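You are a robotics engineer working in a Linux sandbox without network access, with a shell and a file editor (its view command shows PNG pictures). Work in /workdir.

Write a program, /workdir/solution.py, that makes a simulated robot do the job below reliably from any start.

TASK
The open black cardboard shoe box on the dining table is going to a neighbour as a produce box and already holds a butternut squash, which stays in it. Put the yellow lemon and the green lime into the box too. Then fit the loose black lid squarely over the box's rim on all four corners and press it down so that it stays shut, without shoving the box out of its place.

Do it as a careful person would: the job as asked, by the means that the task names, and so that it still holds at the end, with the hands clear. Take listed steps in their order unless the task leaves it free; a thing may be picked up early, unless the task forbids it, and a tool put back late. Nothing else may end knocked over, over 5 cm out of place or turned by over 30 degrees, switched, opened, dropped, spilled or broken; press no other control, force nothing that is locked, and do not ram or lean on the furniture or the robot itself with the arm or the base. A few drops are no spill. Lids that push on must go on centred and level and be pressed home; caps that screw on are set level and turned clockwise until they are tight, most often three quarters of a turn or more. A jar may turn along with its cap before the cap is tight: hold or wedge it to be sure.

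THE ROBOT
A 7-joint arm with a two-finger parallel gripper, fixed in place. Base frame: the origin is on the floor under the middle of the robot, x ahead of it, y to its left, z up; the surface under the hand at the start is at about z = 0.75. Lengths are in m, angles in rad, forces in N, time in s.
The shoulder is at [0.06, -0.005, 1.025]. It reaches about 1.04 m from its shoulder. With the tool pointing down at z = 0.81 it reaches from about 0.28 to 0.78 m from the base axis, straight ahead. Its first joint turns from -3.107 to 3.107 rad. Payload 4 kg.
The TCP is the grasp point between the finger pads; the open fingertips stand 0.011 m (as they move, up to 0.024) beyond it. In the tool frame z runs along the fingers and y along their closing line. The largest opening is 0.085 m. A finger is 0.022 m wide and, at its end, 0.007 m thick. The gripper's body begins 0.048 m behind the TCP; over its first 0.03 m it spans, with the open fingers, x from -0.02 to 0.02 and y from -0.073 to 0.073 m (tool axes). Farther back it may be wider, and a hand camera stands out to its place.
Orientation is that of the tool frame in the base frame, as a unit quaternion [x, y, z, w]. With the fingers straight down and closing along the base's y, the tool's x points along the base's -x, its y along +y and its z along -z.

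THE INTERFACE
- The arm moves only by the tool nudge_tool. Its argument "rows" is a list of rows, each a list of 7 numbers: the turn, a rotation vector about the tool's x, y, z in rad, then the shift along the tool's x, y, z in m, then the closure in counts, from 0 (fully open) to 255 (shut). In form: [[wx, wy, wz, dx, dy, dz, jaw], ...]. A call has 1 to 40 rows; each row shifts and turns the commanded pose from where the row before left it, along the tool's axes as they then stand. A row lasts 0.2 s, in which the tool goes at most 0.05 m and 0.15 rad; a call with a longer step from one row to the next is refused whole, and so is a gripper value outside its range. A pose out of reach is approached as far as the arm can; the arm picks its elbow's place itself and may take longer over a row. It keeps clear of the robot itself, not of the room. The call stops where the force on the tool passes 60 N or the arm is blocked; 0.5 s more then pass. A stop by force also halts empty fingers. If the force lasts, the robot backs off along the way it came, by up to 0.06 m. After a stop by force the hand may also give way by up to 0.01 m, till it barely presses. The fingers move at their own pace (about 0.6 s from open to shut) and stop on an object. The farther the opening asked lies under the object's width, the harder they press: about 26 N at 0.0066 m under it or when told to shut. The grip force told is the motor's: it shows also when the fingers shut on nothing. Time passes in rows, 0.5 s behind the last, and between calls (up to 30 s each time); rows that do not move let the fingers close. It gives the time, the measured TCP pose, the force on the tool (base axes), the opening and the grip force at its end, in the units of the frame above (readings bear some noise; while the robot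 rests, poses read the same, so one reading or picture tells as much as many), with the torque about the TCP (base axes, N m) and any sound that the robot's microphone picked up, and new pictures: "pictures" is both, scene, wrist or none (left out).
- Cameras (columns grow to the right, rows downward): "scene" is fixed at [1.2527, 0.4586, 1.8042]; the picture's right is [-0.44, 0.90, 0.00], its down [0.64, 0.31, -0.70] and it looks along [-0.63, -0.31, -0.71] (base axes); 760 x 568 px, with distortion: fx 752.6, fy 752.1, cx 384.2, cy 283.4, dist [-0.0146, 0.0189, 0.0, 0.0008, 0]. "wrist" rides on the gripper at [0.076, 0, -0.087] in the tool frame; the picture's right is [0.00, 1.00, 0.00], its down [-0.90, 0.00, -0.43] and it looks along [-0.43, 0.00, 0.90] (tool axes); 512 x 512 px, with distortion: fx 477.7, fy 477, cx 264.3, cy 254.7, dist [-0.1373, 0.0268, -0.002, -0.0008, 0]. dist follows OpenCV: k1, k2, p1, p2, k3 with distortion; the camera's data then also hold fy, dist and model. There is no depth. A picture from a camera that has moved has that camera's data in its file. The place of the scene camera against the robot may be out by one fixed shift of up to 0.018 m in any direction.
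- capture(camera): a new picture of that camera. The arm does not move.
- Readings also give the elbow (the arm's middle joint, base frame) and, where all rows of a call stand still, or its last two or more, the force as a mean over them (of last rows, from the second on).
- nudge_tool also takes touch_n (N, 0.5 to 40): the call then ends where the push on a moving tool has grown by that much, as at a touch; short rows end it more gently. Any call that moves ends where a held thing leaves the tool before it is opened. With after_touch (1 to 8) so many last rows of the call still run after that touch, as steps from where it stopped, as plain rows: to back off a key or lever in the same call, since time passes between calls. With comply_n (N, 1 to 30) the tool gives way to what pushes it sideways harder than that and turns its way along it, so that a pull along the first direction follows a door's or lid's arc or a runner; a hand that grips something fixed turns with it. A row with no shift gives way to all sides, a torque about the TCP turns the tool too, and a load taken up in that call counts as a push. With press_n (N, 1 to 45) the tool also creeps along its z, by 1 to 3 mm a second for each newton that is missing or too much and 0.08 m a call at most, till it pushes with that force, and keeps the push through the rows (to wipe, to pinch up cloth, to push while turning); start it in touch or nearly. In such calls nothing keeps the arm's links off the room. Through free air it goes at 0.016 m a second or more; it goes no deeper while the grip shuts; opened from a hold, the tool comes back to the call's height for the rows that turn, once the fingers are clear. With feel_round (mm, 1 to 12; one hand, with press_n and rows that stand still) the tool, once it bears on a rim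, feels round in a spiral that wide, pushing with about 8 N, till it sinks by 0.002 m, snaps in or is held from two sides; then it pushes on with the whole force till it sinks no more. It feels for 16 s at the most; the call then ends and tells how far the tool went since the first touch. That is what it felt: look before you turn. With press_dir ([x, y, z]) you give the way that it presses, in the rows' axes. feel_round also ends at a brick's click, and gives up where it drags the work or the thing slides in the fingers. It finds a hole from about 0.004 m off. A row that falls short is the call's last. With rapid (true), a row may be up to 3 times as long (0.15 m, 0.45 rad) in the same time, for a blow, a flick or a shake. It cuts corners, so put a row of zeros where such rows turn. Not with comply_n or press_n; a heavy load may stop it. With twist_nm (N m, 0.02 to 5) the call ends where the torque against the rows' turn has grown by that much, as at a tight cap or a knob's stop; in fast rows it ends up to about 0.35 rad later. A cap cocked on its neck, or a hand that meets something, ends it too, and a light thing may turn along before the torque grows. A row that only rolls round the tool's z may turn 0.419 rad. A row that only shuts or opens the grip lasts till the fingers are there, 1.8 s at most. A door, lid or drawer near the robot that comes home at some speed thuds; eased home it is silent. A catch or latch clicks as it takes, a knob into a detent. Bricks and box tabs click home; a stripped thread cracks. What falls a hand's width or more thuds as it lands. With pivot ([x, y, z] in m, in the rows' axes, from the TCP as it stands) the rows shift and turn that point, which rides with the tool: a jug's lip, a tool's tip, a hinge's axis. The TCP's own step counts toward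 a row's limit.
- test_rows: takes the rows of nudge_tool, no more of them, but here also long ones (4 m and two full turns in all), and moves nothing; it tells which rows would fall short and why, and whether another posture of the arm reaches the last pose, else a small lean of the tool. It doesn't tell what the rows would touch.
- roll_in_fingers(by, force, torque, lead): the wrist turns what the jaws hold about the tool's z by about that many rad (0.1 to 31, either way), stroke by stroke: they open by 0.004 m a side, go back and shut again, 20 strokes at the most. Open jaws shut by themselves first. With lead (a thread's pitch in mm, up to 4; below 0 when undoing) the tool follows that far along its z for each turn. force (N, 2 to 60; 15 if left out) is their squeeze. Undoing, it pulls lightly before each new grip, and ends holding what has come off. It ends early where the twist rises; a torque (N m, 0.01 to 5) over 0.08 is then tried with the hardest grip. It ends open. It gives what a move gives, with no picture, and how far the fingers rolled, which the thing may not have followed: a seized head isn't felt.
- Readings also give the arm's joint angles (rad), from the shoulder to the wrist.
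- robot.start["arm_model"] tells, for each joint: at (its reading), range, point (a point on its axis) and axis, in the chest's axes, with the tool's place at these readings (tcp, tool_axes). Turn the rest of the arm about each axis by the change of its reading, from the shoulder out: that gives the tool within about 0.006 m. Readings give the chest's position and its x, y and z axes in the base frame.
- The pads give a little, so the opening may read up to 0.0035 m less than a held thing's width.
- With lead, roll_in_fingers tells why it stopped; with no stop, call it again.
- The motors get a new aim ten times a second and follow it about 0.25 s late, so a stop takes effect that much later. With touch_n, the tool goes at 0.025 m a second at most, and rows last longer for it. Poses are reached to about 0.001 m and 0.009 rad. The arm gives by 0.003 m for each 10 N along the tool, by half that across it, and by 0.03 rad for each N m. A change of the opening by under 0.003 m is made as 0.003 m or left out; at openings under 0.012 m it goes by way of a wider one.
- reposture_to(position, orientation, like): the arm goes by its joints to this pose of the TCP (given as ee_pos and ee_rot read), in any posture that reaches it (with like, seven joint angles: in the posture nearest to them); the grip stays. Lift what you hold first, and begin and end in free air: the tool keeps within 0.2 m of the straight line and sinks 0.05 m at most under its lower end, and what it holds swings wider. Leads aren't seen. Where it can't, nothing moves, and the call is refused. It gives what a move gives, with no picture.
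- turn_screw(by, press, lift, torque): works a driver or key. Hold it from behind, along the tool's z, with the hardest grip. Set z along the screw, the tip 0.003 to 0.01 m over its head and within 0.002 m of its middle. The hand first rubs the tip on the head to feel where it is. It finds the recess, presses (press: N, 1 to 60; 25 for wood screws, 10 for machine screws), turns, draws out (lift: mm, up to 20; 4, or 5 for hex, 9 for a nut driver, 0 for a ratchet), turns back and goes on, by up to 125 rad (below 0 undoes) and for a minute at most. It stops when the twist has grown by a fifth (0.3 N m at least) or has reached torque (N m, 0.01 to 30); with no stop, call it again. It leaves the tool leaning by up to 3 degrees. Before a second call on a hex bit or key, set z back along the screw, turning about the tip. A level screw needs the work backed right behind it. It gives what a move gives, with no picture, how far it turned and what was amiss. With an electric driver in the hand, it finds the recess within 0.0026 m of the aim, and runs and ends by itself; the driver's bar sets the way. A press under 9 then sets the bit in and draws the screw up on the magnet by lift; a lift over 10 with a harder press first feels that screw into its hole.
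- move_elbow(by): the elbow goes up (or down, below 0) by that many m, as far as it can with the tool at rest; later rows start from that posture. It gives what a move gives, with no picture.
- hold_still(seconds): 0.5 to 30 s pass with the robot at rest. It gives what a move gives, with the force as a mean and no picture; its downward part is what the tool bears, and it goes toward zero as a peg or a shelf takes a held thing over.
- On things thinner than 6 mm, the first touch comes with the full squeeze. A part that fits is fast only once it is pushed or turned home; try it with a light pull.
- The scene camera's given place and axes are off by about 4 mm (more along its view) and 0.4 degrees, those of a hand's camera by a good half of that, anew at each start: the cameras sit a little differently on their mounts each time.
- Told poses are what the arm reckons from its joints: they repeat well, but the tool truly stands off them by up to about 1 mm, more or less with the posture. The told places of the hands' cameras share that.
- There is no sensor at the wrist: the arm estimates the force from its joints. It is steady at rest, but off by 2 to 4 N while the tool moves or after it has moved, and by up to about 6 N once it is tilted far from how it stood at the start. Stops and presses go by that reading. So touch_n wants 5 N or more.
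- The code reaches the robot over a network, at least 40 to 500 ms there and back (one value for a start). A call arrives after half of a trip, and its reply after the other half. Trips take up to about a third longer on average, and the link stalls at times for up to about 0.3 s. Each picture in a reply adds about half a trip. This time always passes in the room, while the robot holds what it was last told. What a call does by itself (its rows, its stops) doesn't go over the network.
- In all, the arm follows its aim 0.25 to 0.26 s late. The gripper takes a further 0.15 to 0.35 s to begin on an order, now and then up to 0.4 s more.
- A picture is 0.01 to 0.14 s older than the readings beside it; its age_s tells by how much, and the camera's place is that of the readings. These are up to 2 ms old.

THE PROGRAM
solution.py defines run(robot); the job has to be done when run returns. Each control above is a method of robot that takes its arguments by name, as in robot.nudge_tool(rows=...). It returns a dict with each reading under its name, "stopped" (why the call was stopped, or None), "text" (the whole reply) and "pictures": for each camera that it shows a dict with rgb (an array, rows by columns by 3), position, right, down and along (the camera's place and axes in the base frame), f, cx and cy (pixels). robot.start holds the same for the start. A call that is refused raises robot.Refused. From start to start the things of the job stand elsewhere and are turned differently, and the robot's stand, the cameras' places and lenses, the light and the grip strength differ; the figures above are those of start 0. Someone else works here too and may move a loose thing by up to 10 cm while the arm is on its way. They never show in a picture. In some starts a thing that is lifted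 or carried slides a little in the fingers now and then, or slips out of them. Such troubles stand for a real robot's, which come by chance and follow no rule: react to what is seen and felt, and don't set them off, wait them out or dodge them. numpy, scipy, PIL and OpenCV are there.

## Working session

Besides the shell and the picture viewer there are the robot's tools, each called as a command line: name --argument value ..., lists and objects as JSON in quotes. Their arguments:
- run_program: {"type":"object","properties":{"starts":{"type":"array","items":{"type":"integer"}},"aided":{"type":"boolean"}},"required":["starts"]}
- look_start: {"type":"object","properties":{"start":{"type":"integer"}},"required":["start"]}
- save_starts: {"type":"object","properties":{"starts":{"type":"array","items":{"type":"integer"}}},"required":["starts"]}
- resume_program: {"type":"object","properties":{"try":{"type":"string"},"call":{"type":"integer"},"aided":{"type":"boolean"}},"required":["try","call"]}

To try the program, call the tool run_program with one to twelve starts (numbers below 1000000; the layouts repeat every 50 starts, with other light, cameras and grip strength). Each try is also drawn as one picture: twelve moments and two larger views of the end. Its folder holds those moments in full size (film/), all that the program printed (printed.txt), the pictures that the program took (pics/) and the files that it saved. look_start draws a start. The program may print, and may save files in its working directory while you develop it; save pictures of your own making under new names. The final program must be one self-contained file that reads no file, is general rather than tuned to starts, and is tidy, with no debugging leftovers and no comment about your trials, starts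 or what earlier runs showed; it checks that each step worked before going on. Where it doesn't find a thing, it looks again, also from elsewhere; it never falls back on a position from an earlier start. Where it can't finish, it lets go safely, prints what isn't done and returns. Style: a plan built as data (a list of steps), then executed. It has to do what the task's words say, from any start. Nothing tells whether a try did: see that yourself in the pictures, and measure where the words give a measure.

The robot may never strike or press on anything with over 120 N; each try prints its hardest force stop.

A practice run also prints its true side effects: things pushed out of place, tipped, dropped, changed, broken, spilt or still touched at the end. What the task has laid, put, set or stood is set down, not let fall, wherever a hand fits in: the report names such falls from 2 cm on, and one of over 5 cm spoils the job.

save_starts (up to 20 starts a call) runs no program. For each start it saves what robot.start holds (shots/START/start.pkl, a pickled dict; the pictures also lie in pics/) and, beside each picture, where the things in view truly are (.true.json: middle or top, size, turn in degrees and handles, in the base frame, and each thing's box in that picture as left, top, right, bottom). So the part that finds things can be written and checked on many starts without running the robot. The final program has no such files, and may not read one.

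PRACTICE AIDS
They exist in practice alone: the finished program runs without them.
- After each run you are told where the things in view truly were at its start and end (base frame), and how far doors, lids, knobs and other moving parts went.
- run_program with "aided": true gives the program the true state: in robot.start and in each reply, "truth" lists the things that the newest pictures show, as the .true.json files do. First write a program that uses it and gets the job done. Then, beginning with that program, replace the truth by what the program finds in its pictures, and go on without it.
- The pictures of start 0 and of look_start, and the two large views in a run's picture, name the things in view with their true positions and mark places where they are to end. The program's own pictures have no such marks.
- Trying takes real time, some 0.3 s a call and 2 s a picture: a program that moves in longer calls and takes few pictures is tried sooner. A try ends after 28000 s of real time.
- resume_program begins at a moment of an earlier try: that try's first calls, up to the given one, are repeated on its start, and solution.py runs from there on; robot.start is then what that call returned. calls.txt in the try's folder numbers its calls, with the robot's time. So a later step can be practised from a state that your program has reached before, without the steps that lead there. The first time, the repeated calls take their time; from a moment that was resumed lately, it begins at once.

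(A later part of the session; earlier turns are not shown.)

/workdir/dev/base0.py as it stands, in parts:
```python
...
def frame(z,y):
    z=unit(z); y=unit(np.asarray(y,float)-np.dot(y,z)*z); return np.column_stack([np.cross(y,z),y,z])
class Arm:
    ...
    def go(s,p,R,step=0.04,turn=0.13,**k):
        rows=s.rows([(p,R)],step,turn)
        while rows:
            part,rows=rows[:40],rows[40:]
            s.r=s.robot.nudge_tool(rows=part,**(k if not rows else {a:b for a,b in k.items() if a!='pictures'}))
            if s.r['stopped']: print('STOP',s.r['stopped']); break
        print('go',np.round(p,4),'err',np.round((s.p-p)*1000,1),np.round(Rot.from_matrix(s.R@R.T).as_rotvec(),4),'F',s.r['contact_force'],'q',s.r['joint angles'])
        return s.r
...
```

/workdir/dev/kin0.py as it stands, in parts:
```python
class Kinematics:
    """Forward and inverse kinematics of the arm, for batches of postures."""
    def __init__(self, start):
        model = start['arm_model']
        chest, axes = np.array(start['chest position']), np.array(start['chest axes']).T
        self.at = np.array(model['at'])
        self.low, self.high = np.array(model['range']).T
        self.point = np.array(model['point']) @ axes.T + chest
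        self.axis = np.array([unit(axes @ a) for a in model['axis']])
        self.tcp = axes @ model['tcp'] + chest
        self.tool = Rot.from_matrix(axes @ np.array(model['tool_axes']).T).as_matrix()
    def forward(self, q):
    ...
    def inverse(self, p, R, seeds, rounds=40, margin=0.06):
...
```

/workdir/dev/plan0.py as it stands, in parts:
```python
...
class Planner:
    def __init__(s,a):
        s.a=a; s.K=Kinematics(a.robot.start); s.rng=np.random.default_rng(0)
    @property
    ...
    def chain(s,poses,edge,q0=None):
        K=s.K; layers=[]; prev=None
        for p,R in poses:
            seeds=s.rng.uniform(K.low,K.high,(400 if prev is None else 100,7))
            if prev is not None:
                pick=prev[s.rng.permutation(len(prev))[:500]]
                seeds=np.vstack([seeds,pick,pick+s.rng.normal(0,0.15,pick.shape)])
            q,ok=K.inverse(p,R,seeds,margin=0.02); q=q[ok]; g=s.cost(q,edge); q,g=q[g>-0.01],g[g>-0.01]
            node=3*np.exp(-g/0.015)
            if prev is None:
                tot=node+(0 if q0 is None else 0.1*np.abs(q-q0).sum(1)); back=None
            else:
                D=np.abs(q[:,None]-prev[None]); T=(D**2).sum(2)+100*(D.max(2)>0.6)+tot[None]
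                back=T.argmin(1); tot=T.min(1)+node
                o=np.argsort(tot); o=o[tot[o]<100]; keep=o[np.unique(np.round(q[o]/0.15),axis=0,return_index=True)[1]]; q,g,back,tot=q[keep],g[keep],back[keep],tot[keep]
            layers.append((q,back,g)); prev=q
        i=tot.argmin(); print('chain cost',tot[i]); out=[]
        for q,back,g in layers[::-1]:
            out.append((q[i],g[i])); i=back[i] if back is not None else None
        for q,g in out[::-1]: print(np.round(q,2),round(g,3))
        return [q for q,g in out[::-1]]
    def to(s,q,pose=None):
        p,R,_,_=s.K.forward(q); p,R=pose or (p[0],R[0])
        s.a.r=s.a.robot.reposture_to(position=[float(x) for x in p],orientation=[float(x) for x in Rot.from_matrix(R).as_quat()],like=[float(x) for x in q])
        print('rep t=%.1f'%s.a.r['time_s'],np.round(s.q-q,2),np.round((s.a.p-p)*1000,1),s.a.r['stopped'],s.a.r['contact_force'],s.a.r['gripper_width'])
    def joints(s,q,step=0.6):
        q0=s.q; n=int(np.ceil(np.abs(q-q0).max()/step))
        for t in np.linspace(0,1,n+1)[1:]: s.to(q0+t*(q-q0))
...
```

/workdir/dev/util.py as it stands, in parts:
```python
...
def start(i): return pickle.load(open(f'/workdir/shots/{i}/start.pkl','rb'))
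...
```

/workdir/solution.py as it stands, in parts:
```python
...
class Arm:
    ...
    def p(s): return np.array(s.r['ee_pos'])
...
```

View /workdir/v/a.png

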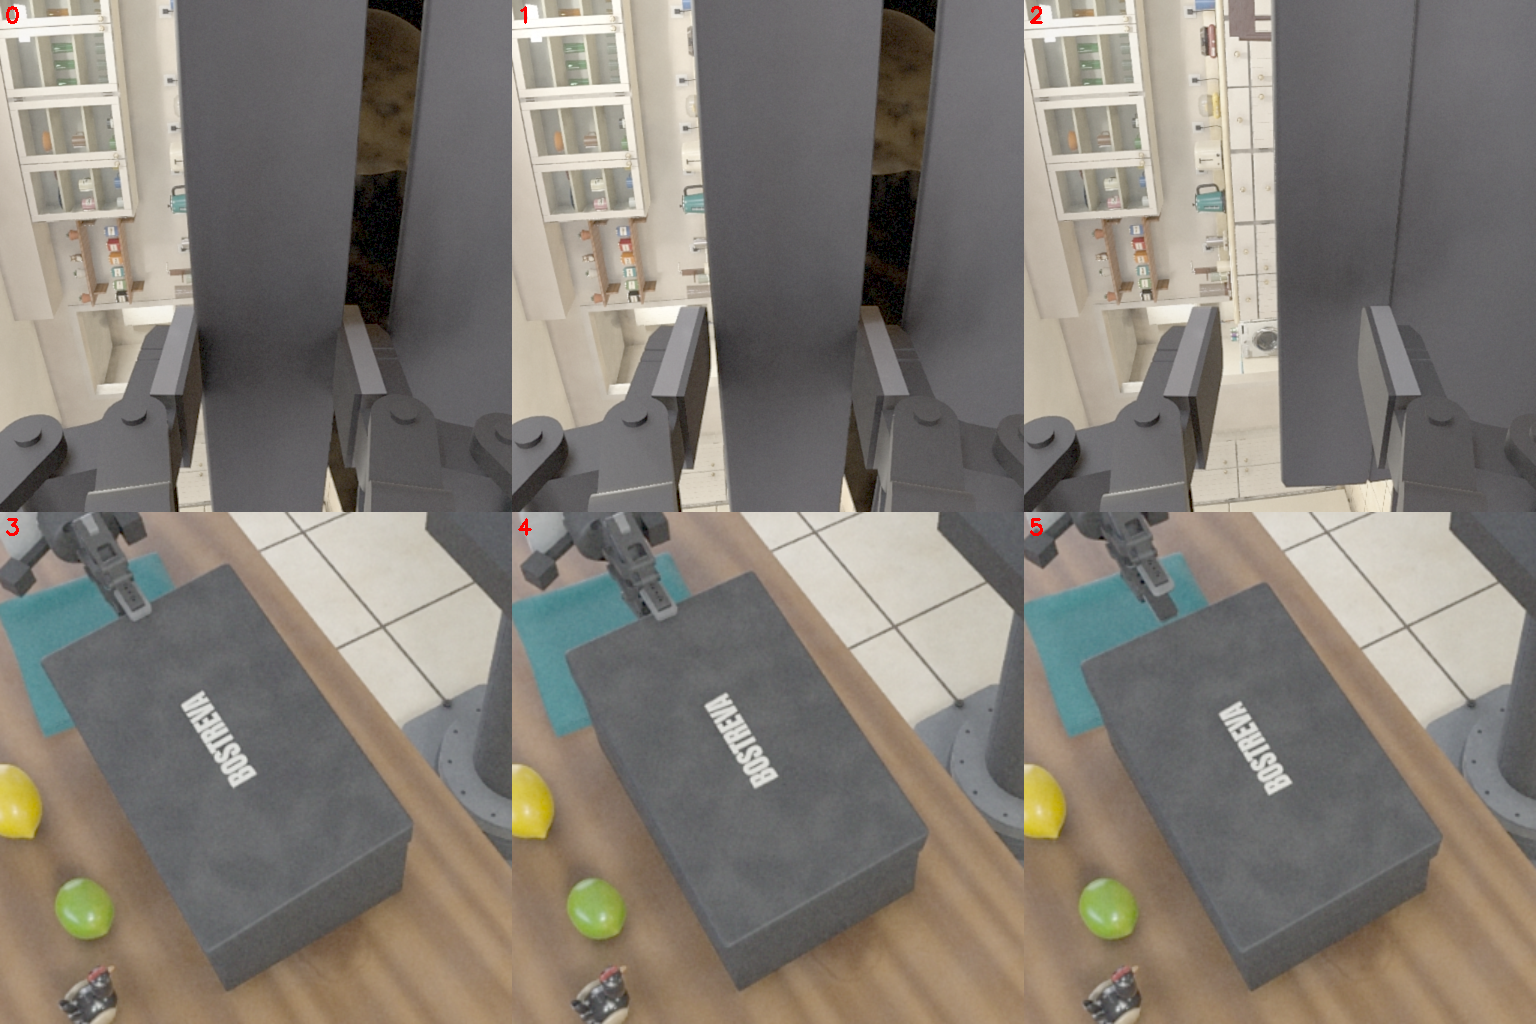

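```bash
cd /workdir; cat dev/base0.py > solution.py; cat >> solution.py <<'E'
def show(r):
    t=r.get('truth'); t=t['things'] if isinstance(t,dict) else t
    print('   ',[(x['name'],x['centre'],x.get('yaw'),x.get('tilt')) for x in t or [] if 'box' in x['name']], [l for l in r['text'].split('\n') if 'sound' in l or 'hear' in l])
def run(robot):
    a=Arm(robot); a.jaw=255
    a.go(a.p+[0,-0.01,0.1],a.R)
    D=frame([0,0,-1],[0,-1,0])
    a.go([0.6,0.1,1.0],D); a.go([0.6,0.345,1.0],D)
    a.go([0.6,0.345,0.872],D,step=0.01)
    for y in (0.333,0.331,0.329,0.327,0.325,0.323):
        show(a.go([0.6,y,0.872],D,step=0.002,pictures='scene'))
    a.go([0.6,0.335,0.872],D); a.go([0.6,0.335,0.95],D)
    for y in (0.02,0.3,0.16):
        a.go([0.6,y,0.95],D)
        r=a.go([0.6,y,0.88],D,step=0.003,touch_n=6,pictures='scene'); show(r)
        r=a.go([0.6,y,0.88],D,step=0.002,touch_n=20,pictures='scene'); show(r); print(r['text'])
        a.go([0.6,y,0.95],D)
E
```

```text
(no output)
```

resume_program --try "007_start15" --call 37 --aided true

```text
start 15: the program ran to its end; ended at 141 s after 25 calls; force stops 0; side effects: shoe box was pushed out of place; picture: runs/008_start15/film.png
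truly, at the start (base frame, m): lemon middle [0.79, 0.045, 0.778], turned -84.0 degrees; shoe box middle [0.6, 0.16, 0.808], turned -90.0 degrees; lime middle [0.772, 0.185, 0.773], turned -75.0 degrees; butternut squash middle [0.635, 0.158, 0.804], turned -90.0 degrees; box lid middle [0.5, 0.49, 0.768], turned 180.0 degrees
truly, at the end (base frame, m): lemon middle [0.79, 0.045, 0.778], turned -84.0 degrees; shoe box middle [0.608, 0.092, 0.808], turned -87.0 degrees; lime middle [0.772, 0.185, 0.773], turned -75.0 degrees; box lid middle [0.609, 0.094, 0.867], turned -87.0 degrees; hen shaker middle [0.8, 0.27, 0.784], turned -80.0 degrees; hen shaker middle [0.83, 0.33, 0.784], turned -120.0 degrees; bud vase middle [0.75, 0.42, 0.825], turned 180.0 degrees; mug middle [0.918, 0.139, 0.798], turned -140.0 degrees; napkin middle [0.636, -0.162, 0.752], its own corners [[0.737, -0.06, 0.751], [0.73, -0.06, 0.752], [0.732, -0.068, 0.753], [0.735, -0.071, 0.754]], 26% lying open
truly, parts that move: dial turns from 0 (shut) to 355 (open) degrees: 0 at the start, 0 to 0 on the way, 0 at the end
('box lid', [0.608, 0.094, 0.867], -87.0, 6)] []
go [0.6  0.3  0.88] err [-0.1 -0.1  0.4] [ 0.004  0.002 -0.01 ] F [1.8, -1.0, 2.3] q [0.99, 1.319, 1.705, 1.073, 1.73, -1.806, -3.033]
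    [('shoe box', [0.608, 0.092, 0.808], -87.0, 0), ('box lid', [0.608, 0.094, 0.867], -87.0, 6)] []
time_s: 129.1
ee_pos: [0.5999, 0.2999, 0.8804]
ee_rot: [1.0, -0.005, -0.001, -0.002]
contact_force: [1.8, -1.0, 2.3]
torque: [0.22, 0.22, 0.18]
gripper_width: 0.0
grip_force: 29.4
joint angles: [0.99, 1.319, 1.705, 1.073, 1.73, -1.806, -3.033]
elbow: [0.2951, 0.3348, 1.1233]
joints allow a turn about the tool's z of: [0.0, -6.109]
chest position: [-0.0, 0.0, 1.0248]
chest axes: [[1.0, 0.0, 0.0], [0.0, 1.0, 0.0], [0.0, 0.0, 1.0]]
go [0.6  0.3  0.95] err [-1.7  0.5 -0.3] [-0.002 -0.008  0.006] F [0.7, 1.2, 2.5] q [0.956, 1.265, 1.84, 0.965, 1.684, -1.951, -3.061]
go [0.6  0.16 0.95] err [ 1.1 -0.5  0.6] [0.008 0.    0.   ] F [0.6, -0.1, 1.7] q [0.859, 1.141, 1.672, 1.222, 1.943, -1.805, -2.714]
STOP stopped in row 19: the force on the tool changed by as much as was asked; the commanded pose now lies on the row's line, as far along as the tool got
go [0.6  0.16 0.88] err [ 1.  -0.7 22. ] [-0.002  0.002 -0.004] F [-0.2, -0.8, 3.7] q [0.878, 1.215, 1.651, 1.3, 1.897, -1.738, -2.681]
    [('shoe box', [0.608, 0.092, 0.808], -87.0, 0), ('box lid', [0.608, 0.094, 0.867], -87.0, 6)] []
STOP stopped in row 9: the force on the tool changed by as much as was asked; the commanded pose now lies on the row's line, as far along as the tool got
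go [0.6  0.16 0.88] err [ 0.8 -0.7 21.9] [ 0.    -0.006 -0.002] F [-0.4, -0.6, 4.2] q [0.885, 1.211, 1.648, 1.312, 1.901, -1.724, -2.676]
    [('shoe box', [0.608, 0.092, 0.808], -87.0, 0), ('box lid', [0.609, 0.094, 0.867], -87.0, 6)] []
time_s: 139.5
ee_pos: [0.6008, 0.1593, 0.9019]
ee_rot: [1.0, -0.001, 0.003, 0.0]
contact_force: [-0.4, -0.6, 4.2]
torque: [0.12, 0.03, 0.14]
gripper_width: 0.0
grip_force: 29.2
joint angles: [0.885, 1.211, 1.648, 1.312, 1.901, -1.724, -2.676]
elbow: [0.3211, 0.2989, 1.167]
joints allow a turn about the tool's z of: [0.349, -6.283]
chest position: [-0.0001, 0.0, 1.0248]
chest axes: [[1.0, 0.0, 0.0001], [0.0, 1.0, 0.0], [-0.0001, 0.0, 1.0]]
stopped in row 9: the force on the tool changed by as much as was asked; the commanded pose now lies on the row's line, as far along as the tool got
go [0.6  0.16 0.95] err [ 0.3 -0.2 -1.1] [-0.004  0.006 -0.002] F [1.4, 1.0, 0.5] q [0.862, 1.141, 1.663, 1.218, 1.957, -1.799, -2.723]
```

```bash
cd /workdir; head -32 runs/008_start15/printed.txt | cut -c1-170
```

```text
go [ 0.5977 -0.0466  1.0039] err [-0.5 -1.   0.4] [-0.0043 -0.0015 -0.0013] F [-0.3, -0.8, -0.2] q [-0.738, 1.145, -0.384, 1.009, 2.285, -1.812, -2.566]
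go [0.6 0.1 1. ] err [-1.1  1.  -0.1] [0.004 0.    0.004] F [1.4, -0.2, 1.7] q [0.506, 0.651, 0.634, 1.176, 2.768, -1.426, -3.058]
go [0.6   0.345 1.   ] err [ -0.7 -65.2  -0.4] [ 0.006 -0.004  0.006] F [1.3, -0.7, 1.0] q [0.897, 1.206, 1.906, 0.892, 1.658, -2.049, -3.056]
go [0.6   0.345 0.872] err [ -1.8 -49.3  93.2] [ 0.008 -0.004  0.006] F [0.9, 0.0, 1.6] q [0.923, 1.293, 1.97, 0.944, 1.564, -2.051, -3.061]
go [0.6   0.333 0.872] err [ -2.9 -19.3  44.2] [ 0.004 -0.008  0.016] F [1.6, -0.1, 3.0] q [0.983, 1.314, 1.822, 1.002, 1.656, -1.909, -3.06]
    [('shoe box', [0.6, 0.16, 0.808], -90.0, 0), ('box lid', [0.6, 0.165, 0.867], -90.0, 6)] []
go [0.6   0.331 0.872] err [-7.8  1.7 14. ] [-0.01  -0.01   0.048] F [2.5, 1.7, 11.0] q [1.023, 1.332, 1.742, 1.012, 1.698, -1.829, -3.065]
    [('shoe box', [0.6, 0.16, 0.808], -90.0, 0), ('box lid', [0.601, 0.18, 0.91], -89.0, 24)] []
go [0.6   0.329 0.872] err [-8.3  5.5 10.8] [-0.008 -0.01   0.05 ] F [3.2, 3.9, 13.0] q [1.025, 1.347, 1.763, 1.018, 1.672, -1.84, -3.061]
    [('shoe box', [0.6, 0.159, 0.808], -90.0, 0), ('box lid', [0.6, 0.188, 0.922], -90.0, 30)] []
go [0.6   0.327 0.872] err [-8.4  8.4  8.7] [-0.006 -0.01   0.046] F [2.6, 5.5, 14.3] q [1.025, 1.354, 1.772, 1.021, 1.66, -1.843, -3.065]
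    [('shoe box', [0.6, 0.159, 0.808], -90.0, 0), ('box lid', [0.6, 0.193, 0.927], -90.0, 33)] []
go [0.6   0.325 0.872] err [-8.4 11.   6.8] [-0.004 -0.006  0.048] F [1.9, 8.1, 15.7] q [1.023, 1.354, 1.761, 1.018, 1.663, -1.838, -3.065]
    [('shoe box', [0.6, 0.158, 0.808], -90.0, 0), ('box lid', [0.6, 0.197, 0.931], -90.0, 35)] []
go [0.6   0.323 0.872] err [-7.5  6.9 -1.7] [-0.006  0.006  0.032] F [0.6, 4.3, 9.2] q [1.005, 1.414, 1.861, 1.026, 1.564, -1.904, -3.065]
    [('shoe box', [0.602, 0.148, 0.808], -89.0, 0), ('box lid', [0.601, 0.205, 0.944], -89.0, 45)] []
go [0.6   0.335 0.872] err [-7.5 -5.2 -1.9] [-0.006  0.006  0.032] F [0.8, 4.2, 8.9] q [1.005, 1.414, 1.861, 1.026, 1.564, -1.902, -3.065]
go [0.6   0.335 0.95 ] err [ -7.5  -5.3 -79.8] [-0.006  0.006  0.034] F [1.6, 2.8, 3.6] q [1.005, 1.414, 1.859, 1.025, 1.567, -1.904, -3.067]
go [0.6  0.02 0.95] err [ 0.5 -1.2  2.8] [-0.01  -0.004  0.008] F [0.8, 1.0, 1.1] q [0.665, 1.124, 1.695, 1.323, 1.99, -1.777, -2.402]
STOP stopped in row 15: the force on the tool changed by as much as was asked; the commanded pose now lies on the row's line, as far along as the tool got
go [0.6  0.02 0.88] err [ 0.7 -0.9 36.5] [-0.006  0.004 -0.002] F [1.4, -0.8, 3.2] q [0.67, 1.168, 1.655, 1.375, 1.962, -1.723, -2.389]
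    [('shoe box', [0.608, 0.092, 0.808], -87.0, 0), ('box lid', [0.608, 0.094, 0.867], -87.0, 6)] []
STOP stopped in row 8: the force on the tool changed by as much as was asked; the commanded pose now lies on the row's line, as far along as the tool got
go [0.6  0.02 0.88] err [ 0.7 -1.  36.4] [-0.006 -0.004 -0.002] F [0.8, -0.9, 4.0] q [0.675, 1.164, 1.653, 1.386, 1.962, -1.71, -2.386]
    [('shoe box', [0.608, 0.092, 0.808], -87.0, 0), ('box lid', [0.608, 0.094, 0.867], -87.0, 6)] []
time_s: 117.8
ee_pos: [0.6007, 0.019, 0.9164]
ee_rot: [1.0, -0.001, 0.002, 0.003]
contact_force: [0.8, -0.9, 4.0]
torque: [-0.01, 0.14, 0.21]
gripper_width: 0.0
grip_force: 29.1
```

View /workdir/runs/008_start15/film.png

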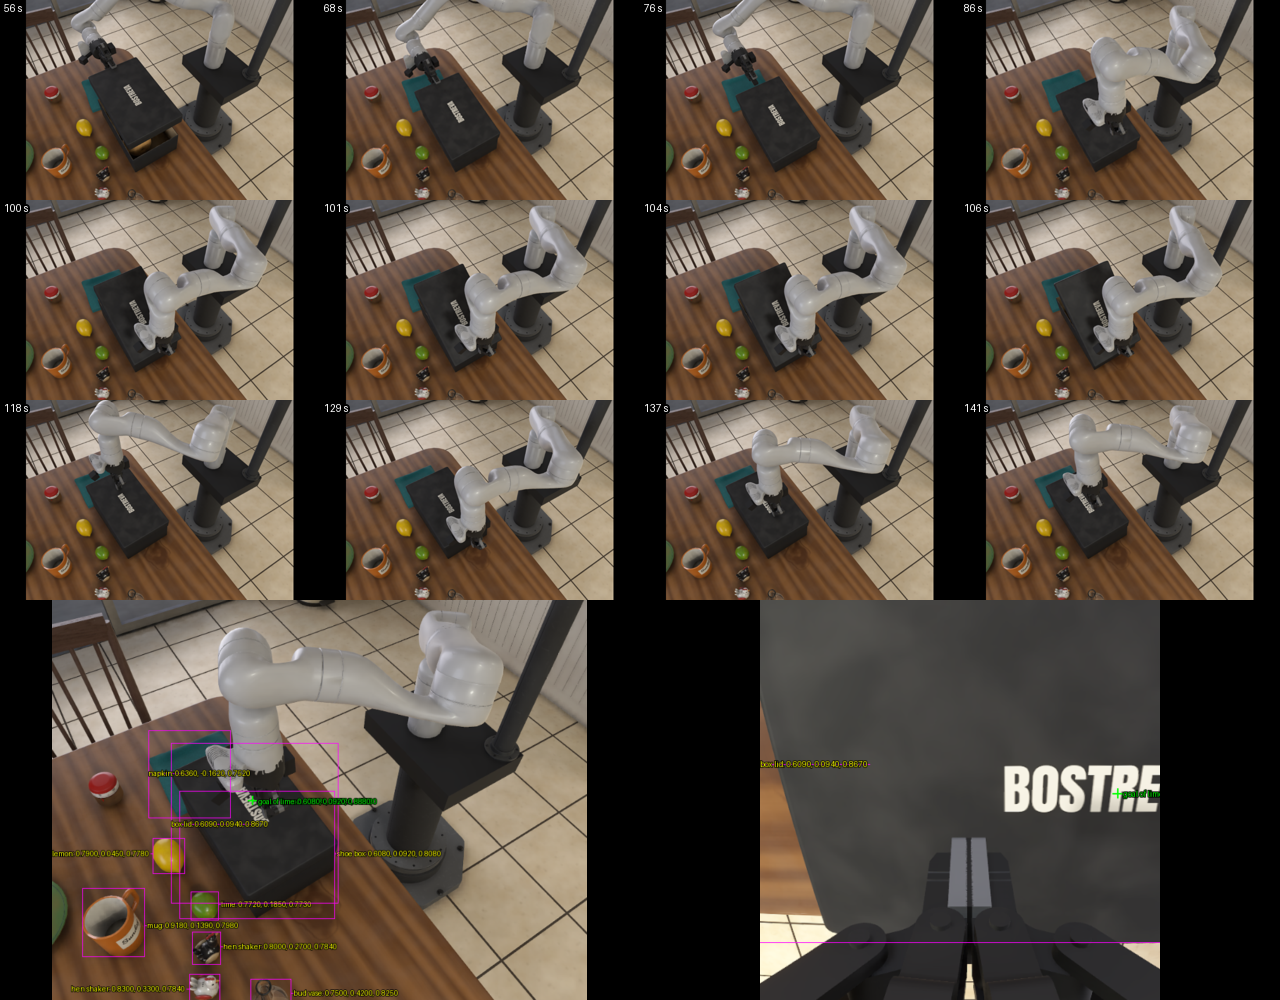

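```bash
cd /workdir; python3 - <<'E'
import pickle
d=pickle.load(open('shots/15/start.pkl','rb'))
open('dev/am.py','w').write('AM='+repr({k:d[k] for k in ('arm_model','chest position','chest axes')})+'\n')
s=open('dev/plan0.py').read().replace("Kinematics(a.robot.start)","Kinematics(AM)").replace("for q,g in out[::-1]: print(np.round(q,2),round(g,3))","")
s=s.replace("        print('rep t","        if 0: print('rep t")
open('dev/plan0.py','w').write(s)
s=open('dev/base0.py').read().replace(",'q',s.r['joint angles'])",")\n        assert s.r['stopped'] or np.linalg.norm(s.p-p)<0.012")
s=s.replace("print('STOP',s.r['stopped'])","print('STOP')")
s+='''
def show(r):
    t=r.get('truth'); t=t['things'] if isinstance(t,dict) else t
    print('   ',[(x['centre'],x.get('yaw'),x.get('tilt')) for x in t or [] if 'box' in x['name']], [l for l in r['text'].split('\\n') if 'sound' in l or 'hear' in l])
'''
open('dev/base0.py','w').write(s)
E
cat dev/am.py dev/base0.py dev/kin0.py dev/plan0.py > solution.py; cat >> solution.py <<'E'
def run(robot):
    a=Arm(robot); a.jaw=255; P=Planner(a)
    a.go(a.p+[0,-0.01,0.2],a.R)
    D=frame([0,0,-1],[0,1,0])
    q,ok=P.K.inverse(np.array([0.6,0.16,1.1]),D,[0.3,0.5,0,1.2,0,1.4,2.8]); print(q,ok)
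    P.joints(q[0])
    a.go([0.6,0.345,1.0],D)
    a.go([0.6,0.345,0.872],D,step=0.01)
    for y in (0.333,0.331,0.329,0.327,0.325,0.323,0.321):
        show(a.go([0.6,y,0.872],D,step=0.002,pictures='scene'))
    a.go([0.6,0.335,0.872],D); a.go([0.6,0.335,0.95],D)
    for y in (0.03,):
        a.go([0.6,y,0.95],D)
        r=a.go([0.6,y,0.88],D,step=0.003,touch_n=6,pictures='scene'); show(r)
        for f in (10,20,35):
            a.r=robot.nudge_tool(rows=[[0,0,0,0,0,0,255]]*15,press_n=f,pictures='scene'); print(a.p,a.r['contact_force']); show(a.r)
        a.go([0.6,y,0.95],D)
E
```

```text
(no output)
```

resume_program --try "007_start15" --call 37 --aided true

```text
start 15: the program crashed; ended at 142 s after 28 calls; force stops 0; side effects: none; picture: runs/009_start15/film.png
truly, at the start (base frame, m): lemon middle [0.79, 0.045, 0.778], turned -84.0 degrees; shoe box middle [0.6, 0.16, 0.808], turned -90.0 degrees; lime middle [0.772, 0.185, 0.773], turned -75.0 degrees; butternut squash middle [0.635, 0.158, 0.804], turned -90.0 degrees; box lid middle [0.5, 0.49, 0.768], turned 180.0 degrees
truly, at the end (base frame, m): lemon middle [0.79, 0.045, 0.778], turned -84.0 degrees; shoe box middle [0.602, 0.15, 0.808], turned -89.0 degrees; lime middle [0.772, 0.185, 0.773], turned -75.0 degrees; box lid middle [0.602, 0.15, 0.852], turned -90.0 degrees; napkin middle [0.62, -0.121, 0.752], its own corners [[0.73, -0.029, 0.751], [0.723, -0.028, 0.752], [0.725, -0.036, 0.753], [0.727, -0.039, 0.754]], 26% lying open; hen shaker middle [0.8, 0.27, 0.784], turned -80.0 degrees; dial middle [0.85, -0.2, 0.798], turned to 0.0 degrees (shut 0.0, open 355.0); mug middle [0.918, 0.139, 0.798], turned -140.0 degrees; kitchen timer middle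 [0.85, -0.2, 0.767], turned 150.0 degrees; hen shaker middle [0.83, 0.33, 0.784], turned -120.0 degrees; bud vase middle [0.75, 0.42, 0.825], turned 180.0 degrees
truly, parts that move: dial turns from 0 (shut) to 355 (open) degrees: 0 at the start, 0 to 0 on the way, 0 at the end
2] F [0.3, -0.7, 2.6]
go [0.6   0.333 0.872] err [1.2 0.2 0.2] [0.002 0.    0.006] F [0.2, -0.7, 2.1]
    [([0.6, 0.16, 0.808], -90.0, 0), ([0.6, 0.159, 0.853], -90.0, 0)] []
go [0.6   0.331 0.872] err [-0.2  0.8  0.1] [ 0.002  0.    -0.002] F [-0.4, -2.0, 1.1]
    [([0.6, 0.16, 0.808], -90.0, 0), ([0.6, 0.159, 0.853], -90.0, 0)] []
go [0.6   0.329 0.872] err [-1.2  1.2  0.1] [0.004 0.    0.   ] F [0.3, 1.1, 0.3]
    [([0.6, 0.159, 0.808], -90.0, 0), ([0.6, 0.159, 0.853], -90.0, 0)] []
go [0.6   0.327 0.872] err [-0.1  1.7  0.1] [-0.006 -0.002  0.004] F [0.3, 2.7, 0.7]
    [([0.6, 0.158, 0.808], -90.0, 0), ([0.6, 0.157, 0.853], -90.0, 0)] []
go [0.6   0.325 0.872] err [-0.2 -0.7  0. ] [-0.004 -0.002 -0.002] F [0.8, 2.4, 0.9]
    [([0.6, 0.154, 0.808], -90.0, 0), ([0.6, 0.153, 0.853], -90.0, 0)] []
go [0.6   0.323 0.872] err [0.1 0.7 0.4] [0.004 0.006 0.   ] F [0.4, 2.0, 1.5]
    [([0.6, 0.153, 0.808], -90.0, 0), ([0.6, 0.152, 0.854], -90.0, 0)] []
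go [0.6   0.321 0.872] err [-0.1 -0.6 -0.3] [ 0.002 -0.002  0.004] F [-0.1, 1.5, 2.9]
    [([0.601, 0.15, 0.808], -90.0, 0), ([0.601, 0.149, 0.853], -90.0, 0)] []
go [0.6   0.335 0.872] err [ 1.5 -3.  -0.1] [-0.004 -0.002 -0.008] F [0.0, 0.2, 2.1]
go [0.6   0.335 0.95 ] err [-0.9  0.3 -0.3] [-0.002  0.     0.   ] F [1.1, -0.2, 1.1]
go [0.6  0.03 0.95] err [ 0.8  0.7 -0.6] [ 0.002 -0.002  0.002] F [1.6, 1.2, 2.6]
STOP
go [0.6  0.03 0.88] err [ 2.2  0.  14. ] [-0.002 -0.002  0.   ] F [1.4, 0.1, 5.5]
    [([0.601, 0.149, 0.808], -90.0, 0), ([0.601, 0.149, 0.853], -90.0, 0)] []
[0.602  0.03   0.8928] [1.9, 0.6, 9.9]
    [([0.601, 0.149, 0.808], -90.0, 0), ([0.601, 0.149, 0.853], -90.0, 1)] []
[0.6025 0.0301 0.8925] [-1.2, 0.2, 20.9]
    [([0.601, 0.149, 0.808], -89.0, 0), ([0.601, 0.149, 0.853], -90.0, 1)] []
[0.6034 0.0301 0.892 ] [-4.7, -0.1, 34.6]
    [([0.601, 0.15, 0.808], -89.0, 0), ([0.602, 0.15, 0.852], -90.0, 0)] ['heard: snap']
go [0.6  0.03 0.95] err [ -1.3  -0.4 -20.5] [0.004 0.008 0.002] F [0.9, -0.1, 2.4]
Traceback (most recent call last):
  File "solution.py", line 149, in run
    a.go([0.6,y,0.95],D)
    ~~~~^^^^^^^^^^^^^^^^
  File "solution.py", line 33, in go
    assert s.r['stopped'] or np.linalg.norm(s.p-p)<0.012
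           ^^^^^^^^^^^^^^^^^^^^^^^^^^^^^^^^^^^^^^^^^^^^^
AssertionError
```

```bash
cd /workdir; head -32 runs/009_start15/printed.txt | cut -c1-170
```

```text
go [ 0.5977 -0.0466  1.1039] err [-1.   0.2  0.3] [-0.0043  0.      0.    ] F [-0.6, -0.1, 1.9]
[[ 2.86958804e-01  6.43701912e-01  2.23176275e-03  7.73280254e-01
  -1.27111975e-03  1.72457753e+00  2.85652744e+00]] [ True]
go [0.6   0.345 1.   ] err [-0.2  0.2  0.2] [-0.002  0.    -0.002] F [1.3, -0.9, 3.7]
go [0.6   0.345 0.872] err [-0.7 -0.3 -1.4] [ 0.     0.    -0.002] F [0.3, -0.7, 2.6]
go [0.6   0.333 0.872] err [1.2 0.2 0.2] [0.002 0.    0.006] F [0.2, -0.7, 2.1]
    [([0.6, 0.16, 0.808], -90.0, 0), ([0.6, 0.159, 0.853], -90.0, 0)] []
go [0.6   0.331 0.872] err [-0.2  0.8  0.1] [ 0.002  0.    -0.002] F [-0.4, -2.0, 1.1]
    [([0.6, 0.16, 0.808], -90.0, 0), ([0.6, 0.159, 0.853], -90.0, 0)] []
go [0.6   0.329 0.872] err [-1.2  1.2  0.1] [0.004 0.    0.   ] F [0.3, 1.1, 0.3]
    [([0.6, 0.159, 0.808], -90.0, 0), ([0.6, 0.159, 0.853], -90.0, 0)] []
go [0.6   0.327 0.872] err [-0.1  1.7  0.1] [-0.006 -0.002  0.004] F [0.3, 2.7, 0.7]
    [([0.6, 0.158, 0.808], -90.0, 0), ([0.6, 0.157, 0.853], -90.0, 0)] []
go [0.6   0.325 0.872] err [-0.2 -0.7  0. ] [-0.004 -0.002 -0.002] F [0.8, 2.4, 0.9]
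    [([0.6, 0.154, 0.808], -90.0, 0), ([0.6, 0.153, 0.853], -90.0, 0)] []
go [0.6   0.323 0.872] err [0.1 0.7 0.4] [0.004 0.006 0.   ] F [0.4, 2.0, 1.5]
    [([0.6, 0.153, 0.808], -90.0, 0), ([0.6, 0.152, 0.854], -90.0, 0)] []
go [0.6   0.321 0.872] err [-0.1 -0.6 -0.3] [ 0.002 -0.002  0.004] F [-0.1, 1.5, 2.9]
    [([0.601, 0.15, 0.808], -90.0, 0), ([0.601, 0.149, 0.853], -90.0, 0)] []
go [0.6   0.335 0.872] err [ 1.5 -3.  -0.1] [-0.004 -0.002 -0.008] F [0.0, 0.2, 2.1]
go [0.6   0.335 0.95 ] err [-0.9  0.3 -0.3] [-0.002  0.     0.   ] F [1.1, -0.2, 1.1]
go [0.6  0.03 0.95] err [ 0.8  0.7 -0.6] [ 0.002 -0.002  0.002] F [1.6, 1.2, 2.6]
STOP
go [0.6  0.03 0.88] err [ 2.2  0.  14. ] [-0.002 -0.002  0.   ] F [1.4, 0.1, 5.5]
    [([0.601, 0.149, 0.808], -90.0, 0), ([0.601, 0.149, 0.853], -90.0, 0)] []
[0.602  0.03   0.8928] [1.9, 0.6, 9.9]
    [([0.601, 0.149, 0.808], -90.0, 0), ([0.601, 0.149, 0.853], -90.0, 1)] []
[0.6025 0.0301 0.8925] [-1.2, 0.2, 20.9]
    [([0.601, 0.149, 0.808], -89.0, 0), ([0.601, 0.149, 0.853], -90.0, 1)] []
[0.6034 0.0301 0.892 ] [-4.7, -0.1, 34.6]
    [([0.601, 0.15, 0.808], -89.0, 0), ([0.602, 0.15, 0.852], -90.0, 0)] ['heard: snap']
go [0.6  0.03 0.95] err [ -1.3  -0.4 -20.5] [0.004 0.008 0.002] F [0.9, -0.1, 2.4]
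```

```bash
cd /workdir; mkdir -p src; cat > src/10_head.py <<'E'
"""Put the lemon and the lime into the shoe box, fit the lid over its rim and press it shut."""
from itertools import product
from typing import NamedTuple

import cv2
import numpy as np
from scipy import ndimage
from scipy.optimize import least_squares
from scipy.spatial import cKDTree
from scipy.spatial.transform import Rotation

# Sizes of the things (length, width, height), in m.
TABLE_Z = 0.75
BOX = np.array([0.311, 0.191, 0.116])
LID = np.array([0.319, 0.199, 0.036])
CARD = 0.003
RIM_Z = TABLE_Z + BOX[2]
SHUT_Z = RIM_Z + 0.004

# The robot.
MAX_OPENING = 0.085
WRIST_BACK = 0.309
SHOULDER = np.array([0.06, 0.0, 1.025])
PLATFORM = (np.array([0.045, 0.05, 0.71]), np.array([0.127, 0.172, 0.032]))
MAST = (np.array([-0.045, 0.175]), 0.025)

X, Y, UP = np.eye(3)


class Trouble(Exception):
    """A step did not work out."""


# ---------------------------------------------------------------------------------------------
# Geometry
# ---------------------------------------------------------------------------------------------

def unit(v):
    return np.asarray(v, float) / np.linalg.norm(v)


def turn(axis, angle=1.0):
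    return Rotation.from_rotvec(np.asarray(axis, float) * angle).as_matrix()


def turn_vector(R):
    return Rotation.from_matrix(R).as_rotvec()


def heading(angle):
    return np.array([np.cos(angle), np.sin(angle), 0.0])


def frame(z, y):
    """The axes with this z and a y as near to the given one as can be."""
    z = unit(z)
    y = unit(y - np.dot(y, z) * z)
    return np.column_stack([np.cross(y, z), y, z])


def block_gap(points, middle, half):
    """Distance of points from an axis-aligned block, negative inside it."""
    d = np.abs(points - middle) - half
    return np.linalg.norm(np.maximum(d, 0), axis=-1) + np.minimum(d.max(-1), 0)


def lattice(*axes):
    return np.stack(np.meshgrid(*axes, indexing="ij"), -1)


class Pose(NamedTuple):
    p: np.ndarray
    R: np.ndarray

    def __matmul__(self, other):
        return Pose(self.place(other.p), self.R @ other.R)

    def inverse(self):
        return Pose(-self.p @ self.R, self.R.T)

    def place(self, points):
        return np.asarray(points) @ self.R.T + self.p

    def local(self, points):
        return (np.asarray(points) - self.p) @ self.R

    def shifted(self, by):
        return Pose(self.p + by, self.R)

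    def at_height(self, z):
        return self.shifted((z - self.p[2]) * UP)

    def backed(self, by):
        return self.shifted(-by * self.R[:, 2])

    def changed(self, change):
        """The pose shifted by change[:3] and turned by change[3:], in its own axes."""
        return self @ Pose(np.asarray(change[:3], float), turn(change[3:]))

    @property
    def yaw(self):
        return np.arctan2(self.R[1, 0], self.R[0, 0])


def level_pose(x, y, z, yaw):
    return Pose(np.array([x, y, z]), turn(UP, yaw))

E
cat > src/20_arm.py <<'E'

# ---------------------------------------------------------------------------------------------
# The arm
# ---------------------------------------------------------------------------------------------

def fingertip(opening):
    """How far the fingertips stand beyond the TCP."""
    return 0.024 - 0.053 * (1 - np.sqrt(1 - ((opening / 2 - 0.005) / 0.0572) ** 2))


def hand_blocks(opening):
    """The hand as blocks (middles, half sizes) in the tool frame, the two pads first."""
    pad, tip = opening / 2, fingertip(opening)
    fingers = [(0.011, pad, pad + 0.008, tip - 0.038, tip),
               (0.008, pad, pad + 0.014, tip - 0.040, tip - 0.012),
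               (0.014, pad - 0.004, pad + 0.031, tip - 0.062, tip - 0.036)]
    spans = [((-x, side * y0, z0), (x, side * y1, z1))
             for x, y0, y1, z0, z1 in fingers for side in (-1, 1)]
    wide = max(pad + 0.031, 0.064)
    spans += [((-0.020, -wide, -0.100), (0.020, wide, -0.048)),
              ((-0.038, -0.042, -0.240), (0.038, 0.042, -0.098)),
              ((-0.056, -0.022, -0.118), (-0.030, 0.022, -0.078)),
              ((0.061, -0.022, -0.116), (0.098, 0.022, -0.081)),
              ((0.030, -0.010, -0.128), (0.070, 0.010, -0.103)),
              ((0.030, -0.046, -0.166), (0.079, 0.046, -0.135))]
    low, high = np.array(spans).transpose(1, 0, 2)
    return (low + high) / 2, np.abs(high - low) / 2


class Kinematics:
    """Forward and inverse kinematics, for batches of postures."""

    def __init__(self, start):
        model = start["arm_model"]
        chest = Pose(np.array(start["chest position"]), np.array(start["chest axes"]).T)
        self.at = np.array(model["at"])
        self.low, self.high = np.array(model["range"]).T
        self.points = chest.place(model["point"])
        self.axes = np.array([unit(chest.R @ axis) for axis in model["axis"]])
        self.tool = chest @ Pose(np.array(model["tcp"]), turn(turn_vector(np.array(model["tool_axes"]).T)))

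    def forward(self, q):
        """The TCPs, the tool axes, and each joint's point and axis."""
        q = np.atleast_2d(q)
        R, t = np.tile(np.eye(3), (len(q), 1, 1)), np.zeros((len(q), 3))
        points, axes = [], []
        for i in range(7):
            points.append(R @ self.points[i] + t)
            axes.append(R @ self.axes[i])
            R = R @ turn(np.outer(q[:, i] - self.at[i], self.axes[i]))
            t = points[-1] - R @ self.points[i]
        return R @ self.tool.p + t, R @ self.tool.R, np.stack(points, 1), np.stack(axes, 1)

    def pose(self, q):
        tcp, tool, _, _ = self.forward(q)
        return Pose(tcp[0], turn(turn_vector(tool[0])))

    def inverse(self, pose, seeds):
        """The postures at this pose that the seeds lead to."""
        q = np.array(seeds, float)
        for _ in range(30):
            tcp, tool, points, axes = self.forward(q)
            miss = np.hstack([pose.p - tcp, 0.3 * turn_vector(pose.R @ tool.transpose(0, 2, 1))])
            J = np.concatenate([np.cross(axes, tcp[:, None] - points), 0.3 * axes], 2)
            step = (J @ np.linalg.solve(J.transpose(0, 2, 1) @ J + 4e-4 * np.eye(6), miss[..., None]))[..., 0]
            step *= np.minimum(1, 0.5 / (np.abs(step).max(1, keepdims=True) + 1e-9))
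            q = np.clip(q + step, self.low + 0.02, self.high - 0.02)
        return q[np.linalg.norm(miss, axis=1) < 5e-4]

    def links(self, q):
        """The upper arm, the forearm and the wrist as balls (centres, radii)."""
        tcp, tool, points, _ = self.forward(q)
        parts = [(points[:, 1], points[:, 3], 0.048, 8), (points[:, 3], points[:, 5], 0.046, 6),
                 (points[:, 5], tcp - 0.16 * tool[:, :, 2], 0.040, 4)]
        centres = [a[:, None] + np.linspace(0, 1, n)[:, None] * (b - a)[:, None] for a, b, _, n in parts]
        return np.concatenate(centres, 1), np.concatenate([[r] * n for _, _, r, n in parts])


class Arm:
    """Moves the robot, keeps it clear of the room and checks that it arrives."""

    HAND_BALLS = np.array([[0, -0.035, -0.005, 0.025], [0, 0.035, -0.005, 0.025], [0, -0.04, -0.06, 0.036],
                           [0, 0.04, -0.06, 0.036], [-0.015, 0, -0.11, 0.048], [0.078, 0, -0.1, 0.03],
                           [0.05, 0, -0.15, 0.045]])

    def __init__(self, robot, room):
        self.robot, self.room = robot, room
        self.kinematics = Kinematics(robot.start)
        self.random = np.random.default_rng(0)
        self.reading = robot.start
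        self.aim = self.pose
        self.jaw = 0.0
        self.load = np.zeros((0, 4))

    @property
    def pose(self):
        return Pose(np.array(self.reading["ee_pos"]), Rotation.from_quat(self.reading["ee_rot"]).as_matrix())

    @property
    def posture(self):
        return np.array(self.reading["joint angles"])

    @property
    def opening(self):
        return self.reading["gripper_width"]

    # Planning

    def clearance(self, q, with_hand=False):
        """How far each posture keeps from the room and from the robot's own stand."""
        centres, radii = self.kinematics.links(q)
        links = len(radii)
        if with_hand:
            tcp, tool, _, _ = self.kinematics.forward(q)
            balls = np.vstack([self.HAND_BALLS, self.load])
            centres = np.concatenate([centres, tcp[:, None] + balls[:, :3] @ tool.transpose(0, 2, 1)], 1)
            radii = np.concatenate([radii, balls[:, 3]])
        stand = np.minimum(block_gap(centres, *PLATFORM), np.linalg.norm(centres[..., :2] - MAST[0], axis=-1) - MAST[1])
        gaps = np.minimum(stand + 0.015, self.room.gap(centres)) - radii
        column = block_gap(centres[:, 10:], SHOULDER - 0.13 * UP, [0.0, 0.0, 0.15]) - 0.05 - radii[10:]
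        upper_arm = np.linalg.norm(centres[:, links - 1:, None] - centres[:, None, :8], axis=-1).min(2)
        ahead = centres[:, 7:, 0].min(1) + 0.2
        elbow_ahead = centres[:, 7, 0] + 0.04
        return np.minimum.reduce([gaps.min(1), column.min(1), (upper_arm - 0.05 - radii[links - 1:]).min(1),
                                  ahead, np.where(centres[:, 7, 2] < 1.3, elbow_ahead, 1)])

    def strain(self, q):
        """A cost that rises near obstacles and near the joints' ends."""
        to_end = np.minimum(q - self.kinematics.low, self.kinematics.high - q)
        gap = self.clearance(q)
        return np.where(gap > 0, 4 * np.exp(-gap / 0.02) + 2 * np.exp(-to_end / 0.15).sum(1), np.inf)

    def chain(self, poses, from_here=False):
        """The cost and the postures of the easiest unbroken way through these poses, or None."""
        here, layers = self.posture, []
        last, total = here[None], np.zeros(1)
        for i, pose in enumerate(poses):
            if np.linalg.norm(pose.backed(WRIST_BACK).p - SHOULDER) > 0.73:
                return None
            free = i == 0 and not from_here
            near = last[self.random.integers(len(last), size=max(len(last), 60))]
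            seeds = np.vstack([last, near + self.random.normal(0, 0.3 if i == 0 else 0.15, near.shape)])
            if free:
                seeds = np.vstack([seeds, self.random.uniform(self.kinematics.low, self.kinematics.high, (300, 7))])
            q = self.kinematics.inverse(pose, seeds)
            if not len(q):
                return None
            steps = np.abs(q[:, None] - last)
            if free:
                costs = 0.25 * np.linalg.norm(steps, axis=2)
            else:
                costs = total + np.where(steps.max(2) < 0.7, (steps ** 2).sum(2), np.inf)
            total = costs.min(1) + self.strain(q)
            order = np.argsort(total)[:np.isfinite(total).sum()]
            if not len(order):
                return None
            keep = order[np.unique(np.round(q[order] / 0.18), axis=0, return_index=True)[1]]
            last, total = q[keep], total[keep]
            layers.append((last, costs.argmin(1)[keep]))
        i, postures = total.argmin(), []
        for q, before in reversed(layers):
            postures.insert(0, q[i])
            i = before[i]
        return total.min(), postures

    def routes(self, goal):
        """Clear ways in joint space from here to a posture, as lists of postures, the shortest first."""
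        here = self.posture
        need = min(0.03, self.clearance(np.array([here, goal]), True).min() - 0.004)
        along = np.linspace(0, 1, 16)[:, None]
        spread = self.random.uniform(0.05, 0.9, (600, 1)) * self.random.normal(size=(600, 7))
        vias = here + self.random.uniform(0.2, 0.8, (600, 1)) * (goal - here) + spread
        vias = np.clip(vias, self.kinematics.low + 0.1, self.kinematics.high - 0.1)
        length = np.linalg.norm(vias - here, axis=1) + np.linalg.norm(vias - goal, axis=1)
        for way in [[goal]] + [[via, goal] for via in vias[np.argsort(length)]]:
            q = np.vstack([a + along * (b - a) for a, b in zip([here] + way, way)])
            if self.clearance(q, True).min() >= need:
                yield way

    # Moving

    def reposture(self, q, pose=None):
        pose = pose or self.kinematics.pose(q)
        self.reading = self.robot.reposture_to(position=pose.p.tolist(), like=q.tolist(),
                                               orientation=Rotation.from_matrix(pose.R).as_quat().tolist())
        self.aim = pose
        self.check_arrival()

    def travel(self, goal, pose):
        """Goes through free air to a posture that has this pose."""
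        for _, skip in zip(range(4), (0, 1, 5, 20)):
            way = next((w for i, w in enumerate(self.routes(goal)) if i >= skip), None)
            if way is None:
                break
            try:
                for end in way:
                    steps = np.linspace(self.posture, end, 2 + int(np.abs(end - self.posture).max() / 0.9))[1:]
                    for i, q in enumerate(steps, 1):
                        self.reposture(q, pose if end is goal and i == len(steps) else None)
                return
            except self.robot.Refused:
                continue
        raise Trouble("the arm finds no clear way")

    def rows(self, goal, step, swing):
        spin = turn_vector(self.aim.R.T @ goal.R)
        shift = goal.p - self.aim.p
        count = int(max(np.linalg.norm(shift) / step, np.linalg.norm(spin) / swing)) + 1
        return [[*(spin / count).tolist(), *(shift / count @ self.aim.R @ turn(spin, i / count)).tolist(), self.jaw]
                for i in range(count)]

    def line(self, goal, step=0.03, swing=0.1, touch=None):
        """Goes straight to a pose; tells whether it got there without a stop."""
        rows = self.rows(goal, step, swing)
        for first in range(0, len(rows), 40):
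            part = rows[first:first + 40]
            if self.robot.test_rows(rows=part).get("would fall short"):
                self.aim = self.aim if first == 0 else self.pose
                raise Trouble("the arm cannot follow a straight line here")
            self.reading = self.robot.nudge_tool(rows=part, **({"touch_n": touch} if touch else {}))
            if self.reading["stopped"]:
                self.aim = self.pose
                return False
        self.aim = goal
        self.check_arrival()
        return True

    def check_arrival(self):
        off = self.aim.inverse() @ self.pose
        if self.reading["stopped"] or np.linalg.norm(off.p) > 0.006 or np.linalg.norm(turn_vector(off.R)) > 0.04:
            self.aim = self.pose
            raise Trouble("the hand did not arrive")

    def set_opening(self, opening):
        self.jaw = float(np.clip(255 * (1 - opening / MAX_OPENING), 0, 255))
        self.reading = self.robot.nudge_tool(rows=[[0, 0, 0, 0, 0, 0, self.jaw]])

E
cat > dev/collect.py <<'E'
import pickle
class Room:
    def gap(self,P): return np.where(P[...,0]>0.18,P[...,2]-0.93,1)
def run(robot):
    arm=Arm(robot,Room()); c=robot.start['pictures']['wrist']
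    mount=arm.pose.inverse()@Pose(np.array(c['position']),turn(turn_vector(np.column_stack([c['right'],c['down'],c['along']]))))
    t=robot.start['truth']; t=t['things'] if isinstance(t,dict) else t
    t={x['name']:np.array(x['centre']) for x in t}; B=t['shoe box']; L=B+[-0.1,0.33,-0.04]
    log=[robot.start]
    def look(eye,at,rolls=np.arange(0,6.28,np.pi/4)):
        best=None
        for r in rolls:
            pose=Pose(np.array(eye,float),frame(np.array(at)-eye,heading(r)))@mount.inverse()
            ch=arm.chain([pose])
            if ch and (best is None or ch[0]<best[0]): best=(ch[0],ch[1][0],pose,r)
        if best is None: print('no view',eye); return
        arm.travel(best[1],best[2]); e=arm.aim.inverse()@arm.pose
        r=robot.capture(camera='wrist'); r={**arm.reading,'pictures':r['pictures']}; log.append(r)
        print(round(arm.reading['time_s']),np.round(eye,2),round(best[3],1),round(best[0],2),np.round(arm.posture,1),np.round(e.p*1000,1),np.round(turn_vector(e.R),3))
    look([0.38,0.36,1.33],[0.42,0.38,0.75]); look([0.42,-0.05,1.33],[0.5,-0.03,0.75])
    look([0.7,-0.25,1.25],[0.78,-0.08,0.75]); look([0.7,0.3,1.25],[0.78,0.12,0.75])
    for n in ('lime','lemon'):
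        F=t[n]; look(F+[-0.03,0,0.36],F)
    F=(t['lime']+t['lemon'])/2
    look(F+[-0.05,-0.33,0.3],F); look(F+[-0.05,0.33,0.3],F)
    look(B+[0,0,0.44],B,[0.0]); look(B+[0,0,0.44],B,[np.pi])
    look(L+[0,0,0.42],L)
    pickle.dump(log,open('log.pkl','wb'))
E
cat src/10_head.py src/20_arm.py dev/collect.py > solution.py; python3 -m pyflakes solution.py 2>&1 | head
```

```text
python3.13: No module named pyflakes
```

run_program --starts '[34]' --aided true

```text
start 34: the program ran to its end; ended at 35 s after 21 calls; force stops 0; side effects: none; picture: runs/010_start34/film.png
truly, at the start (base frame, m): lemon middle [0.781, -0.281, 0.778], turned -75.0 degrees; shoe box middle [0.45, -0.09, 0.808], turned -90.0 degrees; lime middle [0.766, 0.018, 0.773], turned -83.0 degrees; box lid middle [0.35, 0.24, 0.768], turned 180.0 degrees
truly, at the end (base frame, m): lemon middle [0.781, -0.281, 0.778], turned -75.0 degrees; shoe box middle [0.45, -0.09, 0.808], turned -90.0 degrees; lime middle [0.766, 0.018, 0.773], turned -83.0 degrees; box lid middle [0.35, 0.24, 0.768], turned 180.0 degrees; bud vase middle [0.6, 0.17, 0.825], turned 180.0 degrees; butternut squash middle [0.485, -0.092, 0.804], turned -90.0 degrees; napkin middle [0.47, 0.469, 0.752], its own corners [[0.556, 0.584, 0.751], [0.55, 0.583, 0.752], [0.553, 0.576, 0.753], [0.556, 0.573, 0.754]], 26% lying open
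truly, parts that move: dial turns from 0 (shut) to 355 (open) degrees: 0 at the start, 0 to 0 on the way, 0 at the end
6 [0.38 0.36 1.33] 4.7 0.4 [ 0.7  0.1  0.1  1.3 -0.4  1.4  1.1] [-0.1 -0.2  0.2] [ 0.004  0.002 -0.001]
9 [ 0.42 -0.05  1.33] 3.9 0.27 [ 0.3 -0.2  0.8  1.6 -0.4  1.4  1.3] [-0.2  0.1  0. ] [-0.003  0.004 -0.002]
13 [ 0.7  -0.25  1.25] 3.1 0.38 [-0.3  0.6  0.6  1.  -1.   1.4  0.7] [ 0.1 -0.2  0.1] [ 0.    -0.002 -0.002]
17 [0.7  0.3  1.25] 3.9 0.35 [ 0.7  0.7  0.7  0.8 -0.3  1.4  0.6] [ 0.4 -0.2  0.3] [ 0.003 -0.004  0.004]
20 [0.74 0.02 1.13] 3.1 0.25 [ 0.5  0.6  0.8  1.4 -0.6  0.8  0.4] [-0.4  0.2  0.1] [-0.003 -0.001  0.001]
24 [ 0.75 -0.28  1.14] 2.4 0.23 [ 0.1  0.8  1.   1.  -0.7  1.  -0.1] [-0.2  0.3  0.3] [ 0.002 -0.003 -0.002]
no view [ 0.7235 -0.4615  1.0755]
27 [0.72 0.2  1.08] 3.9 0.31 [0.9 0.8 0.9 1.3 0.  0.9 0.5] [-0.2 -0.7 -0.1] [ 0.001  0.001 -0.002]
no view [ 0.45  -0.09   1.248]
32 [ 0.45 -0.09  1.25] 3.1 0.37 [ 0.5 -0.3  0.7  1.8  0.1  1.1  0.1] [-0.6 -0.5  0.1] [-0.     0.001  0.   ]
35 [0.35 0.24 1.19] 3.9 0.25 [ 0.8 -0.2  0.2  2.1 -0.   0.9  0.1] [-0.3 -0.1  0. ] [-0.003  0.002  0.002]
```

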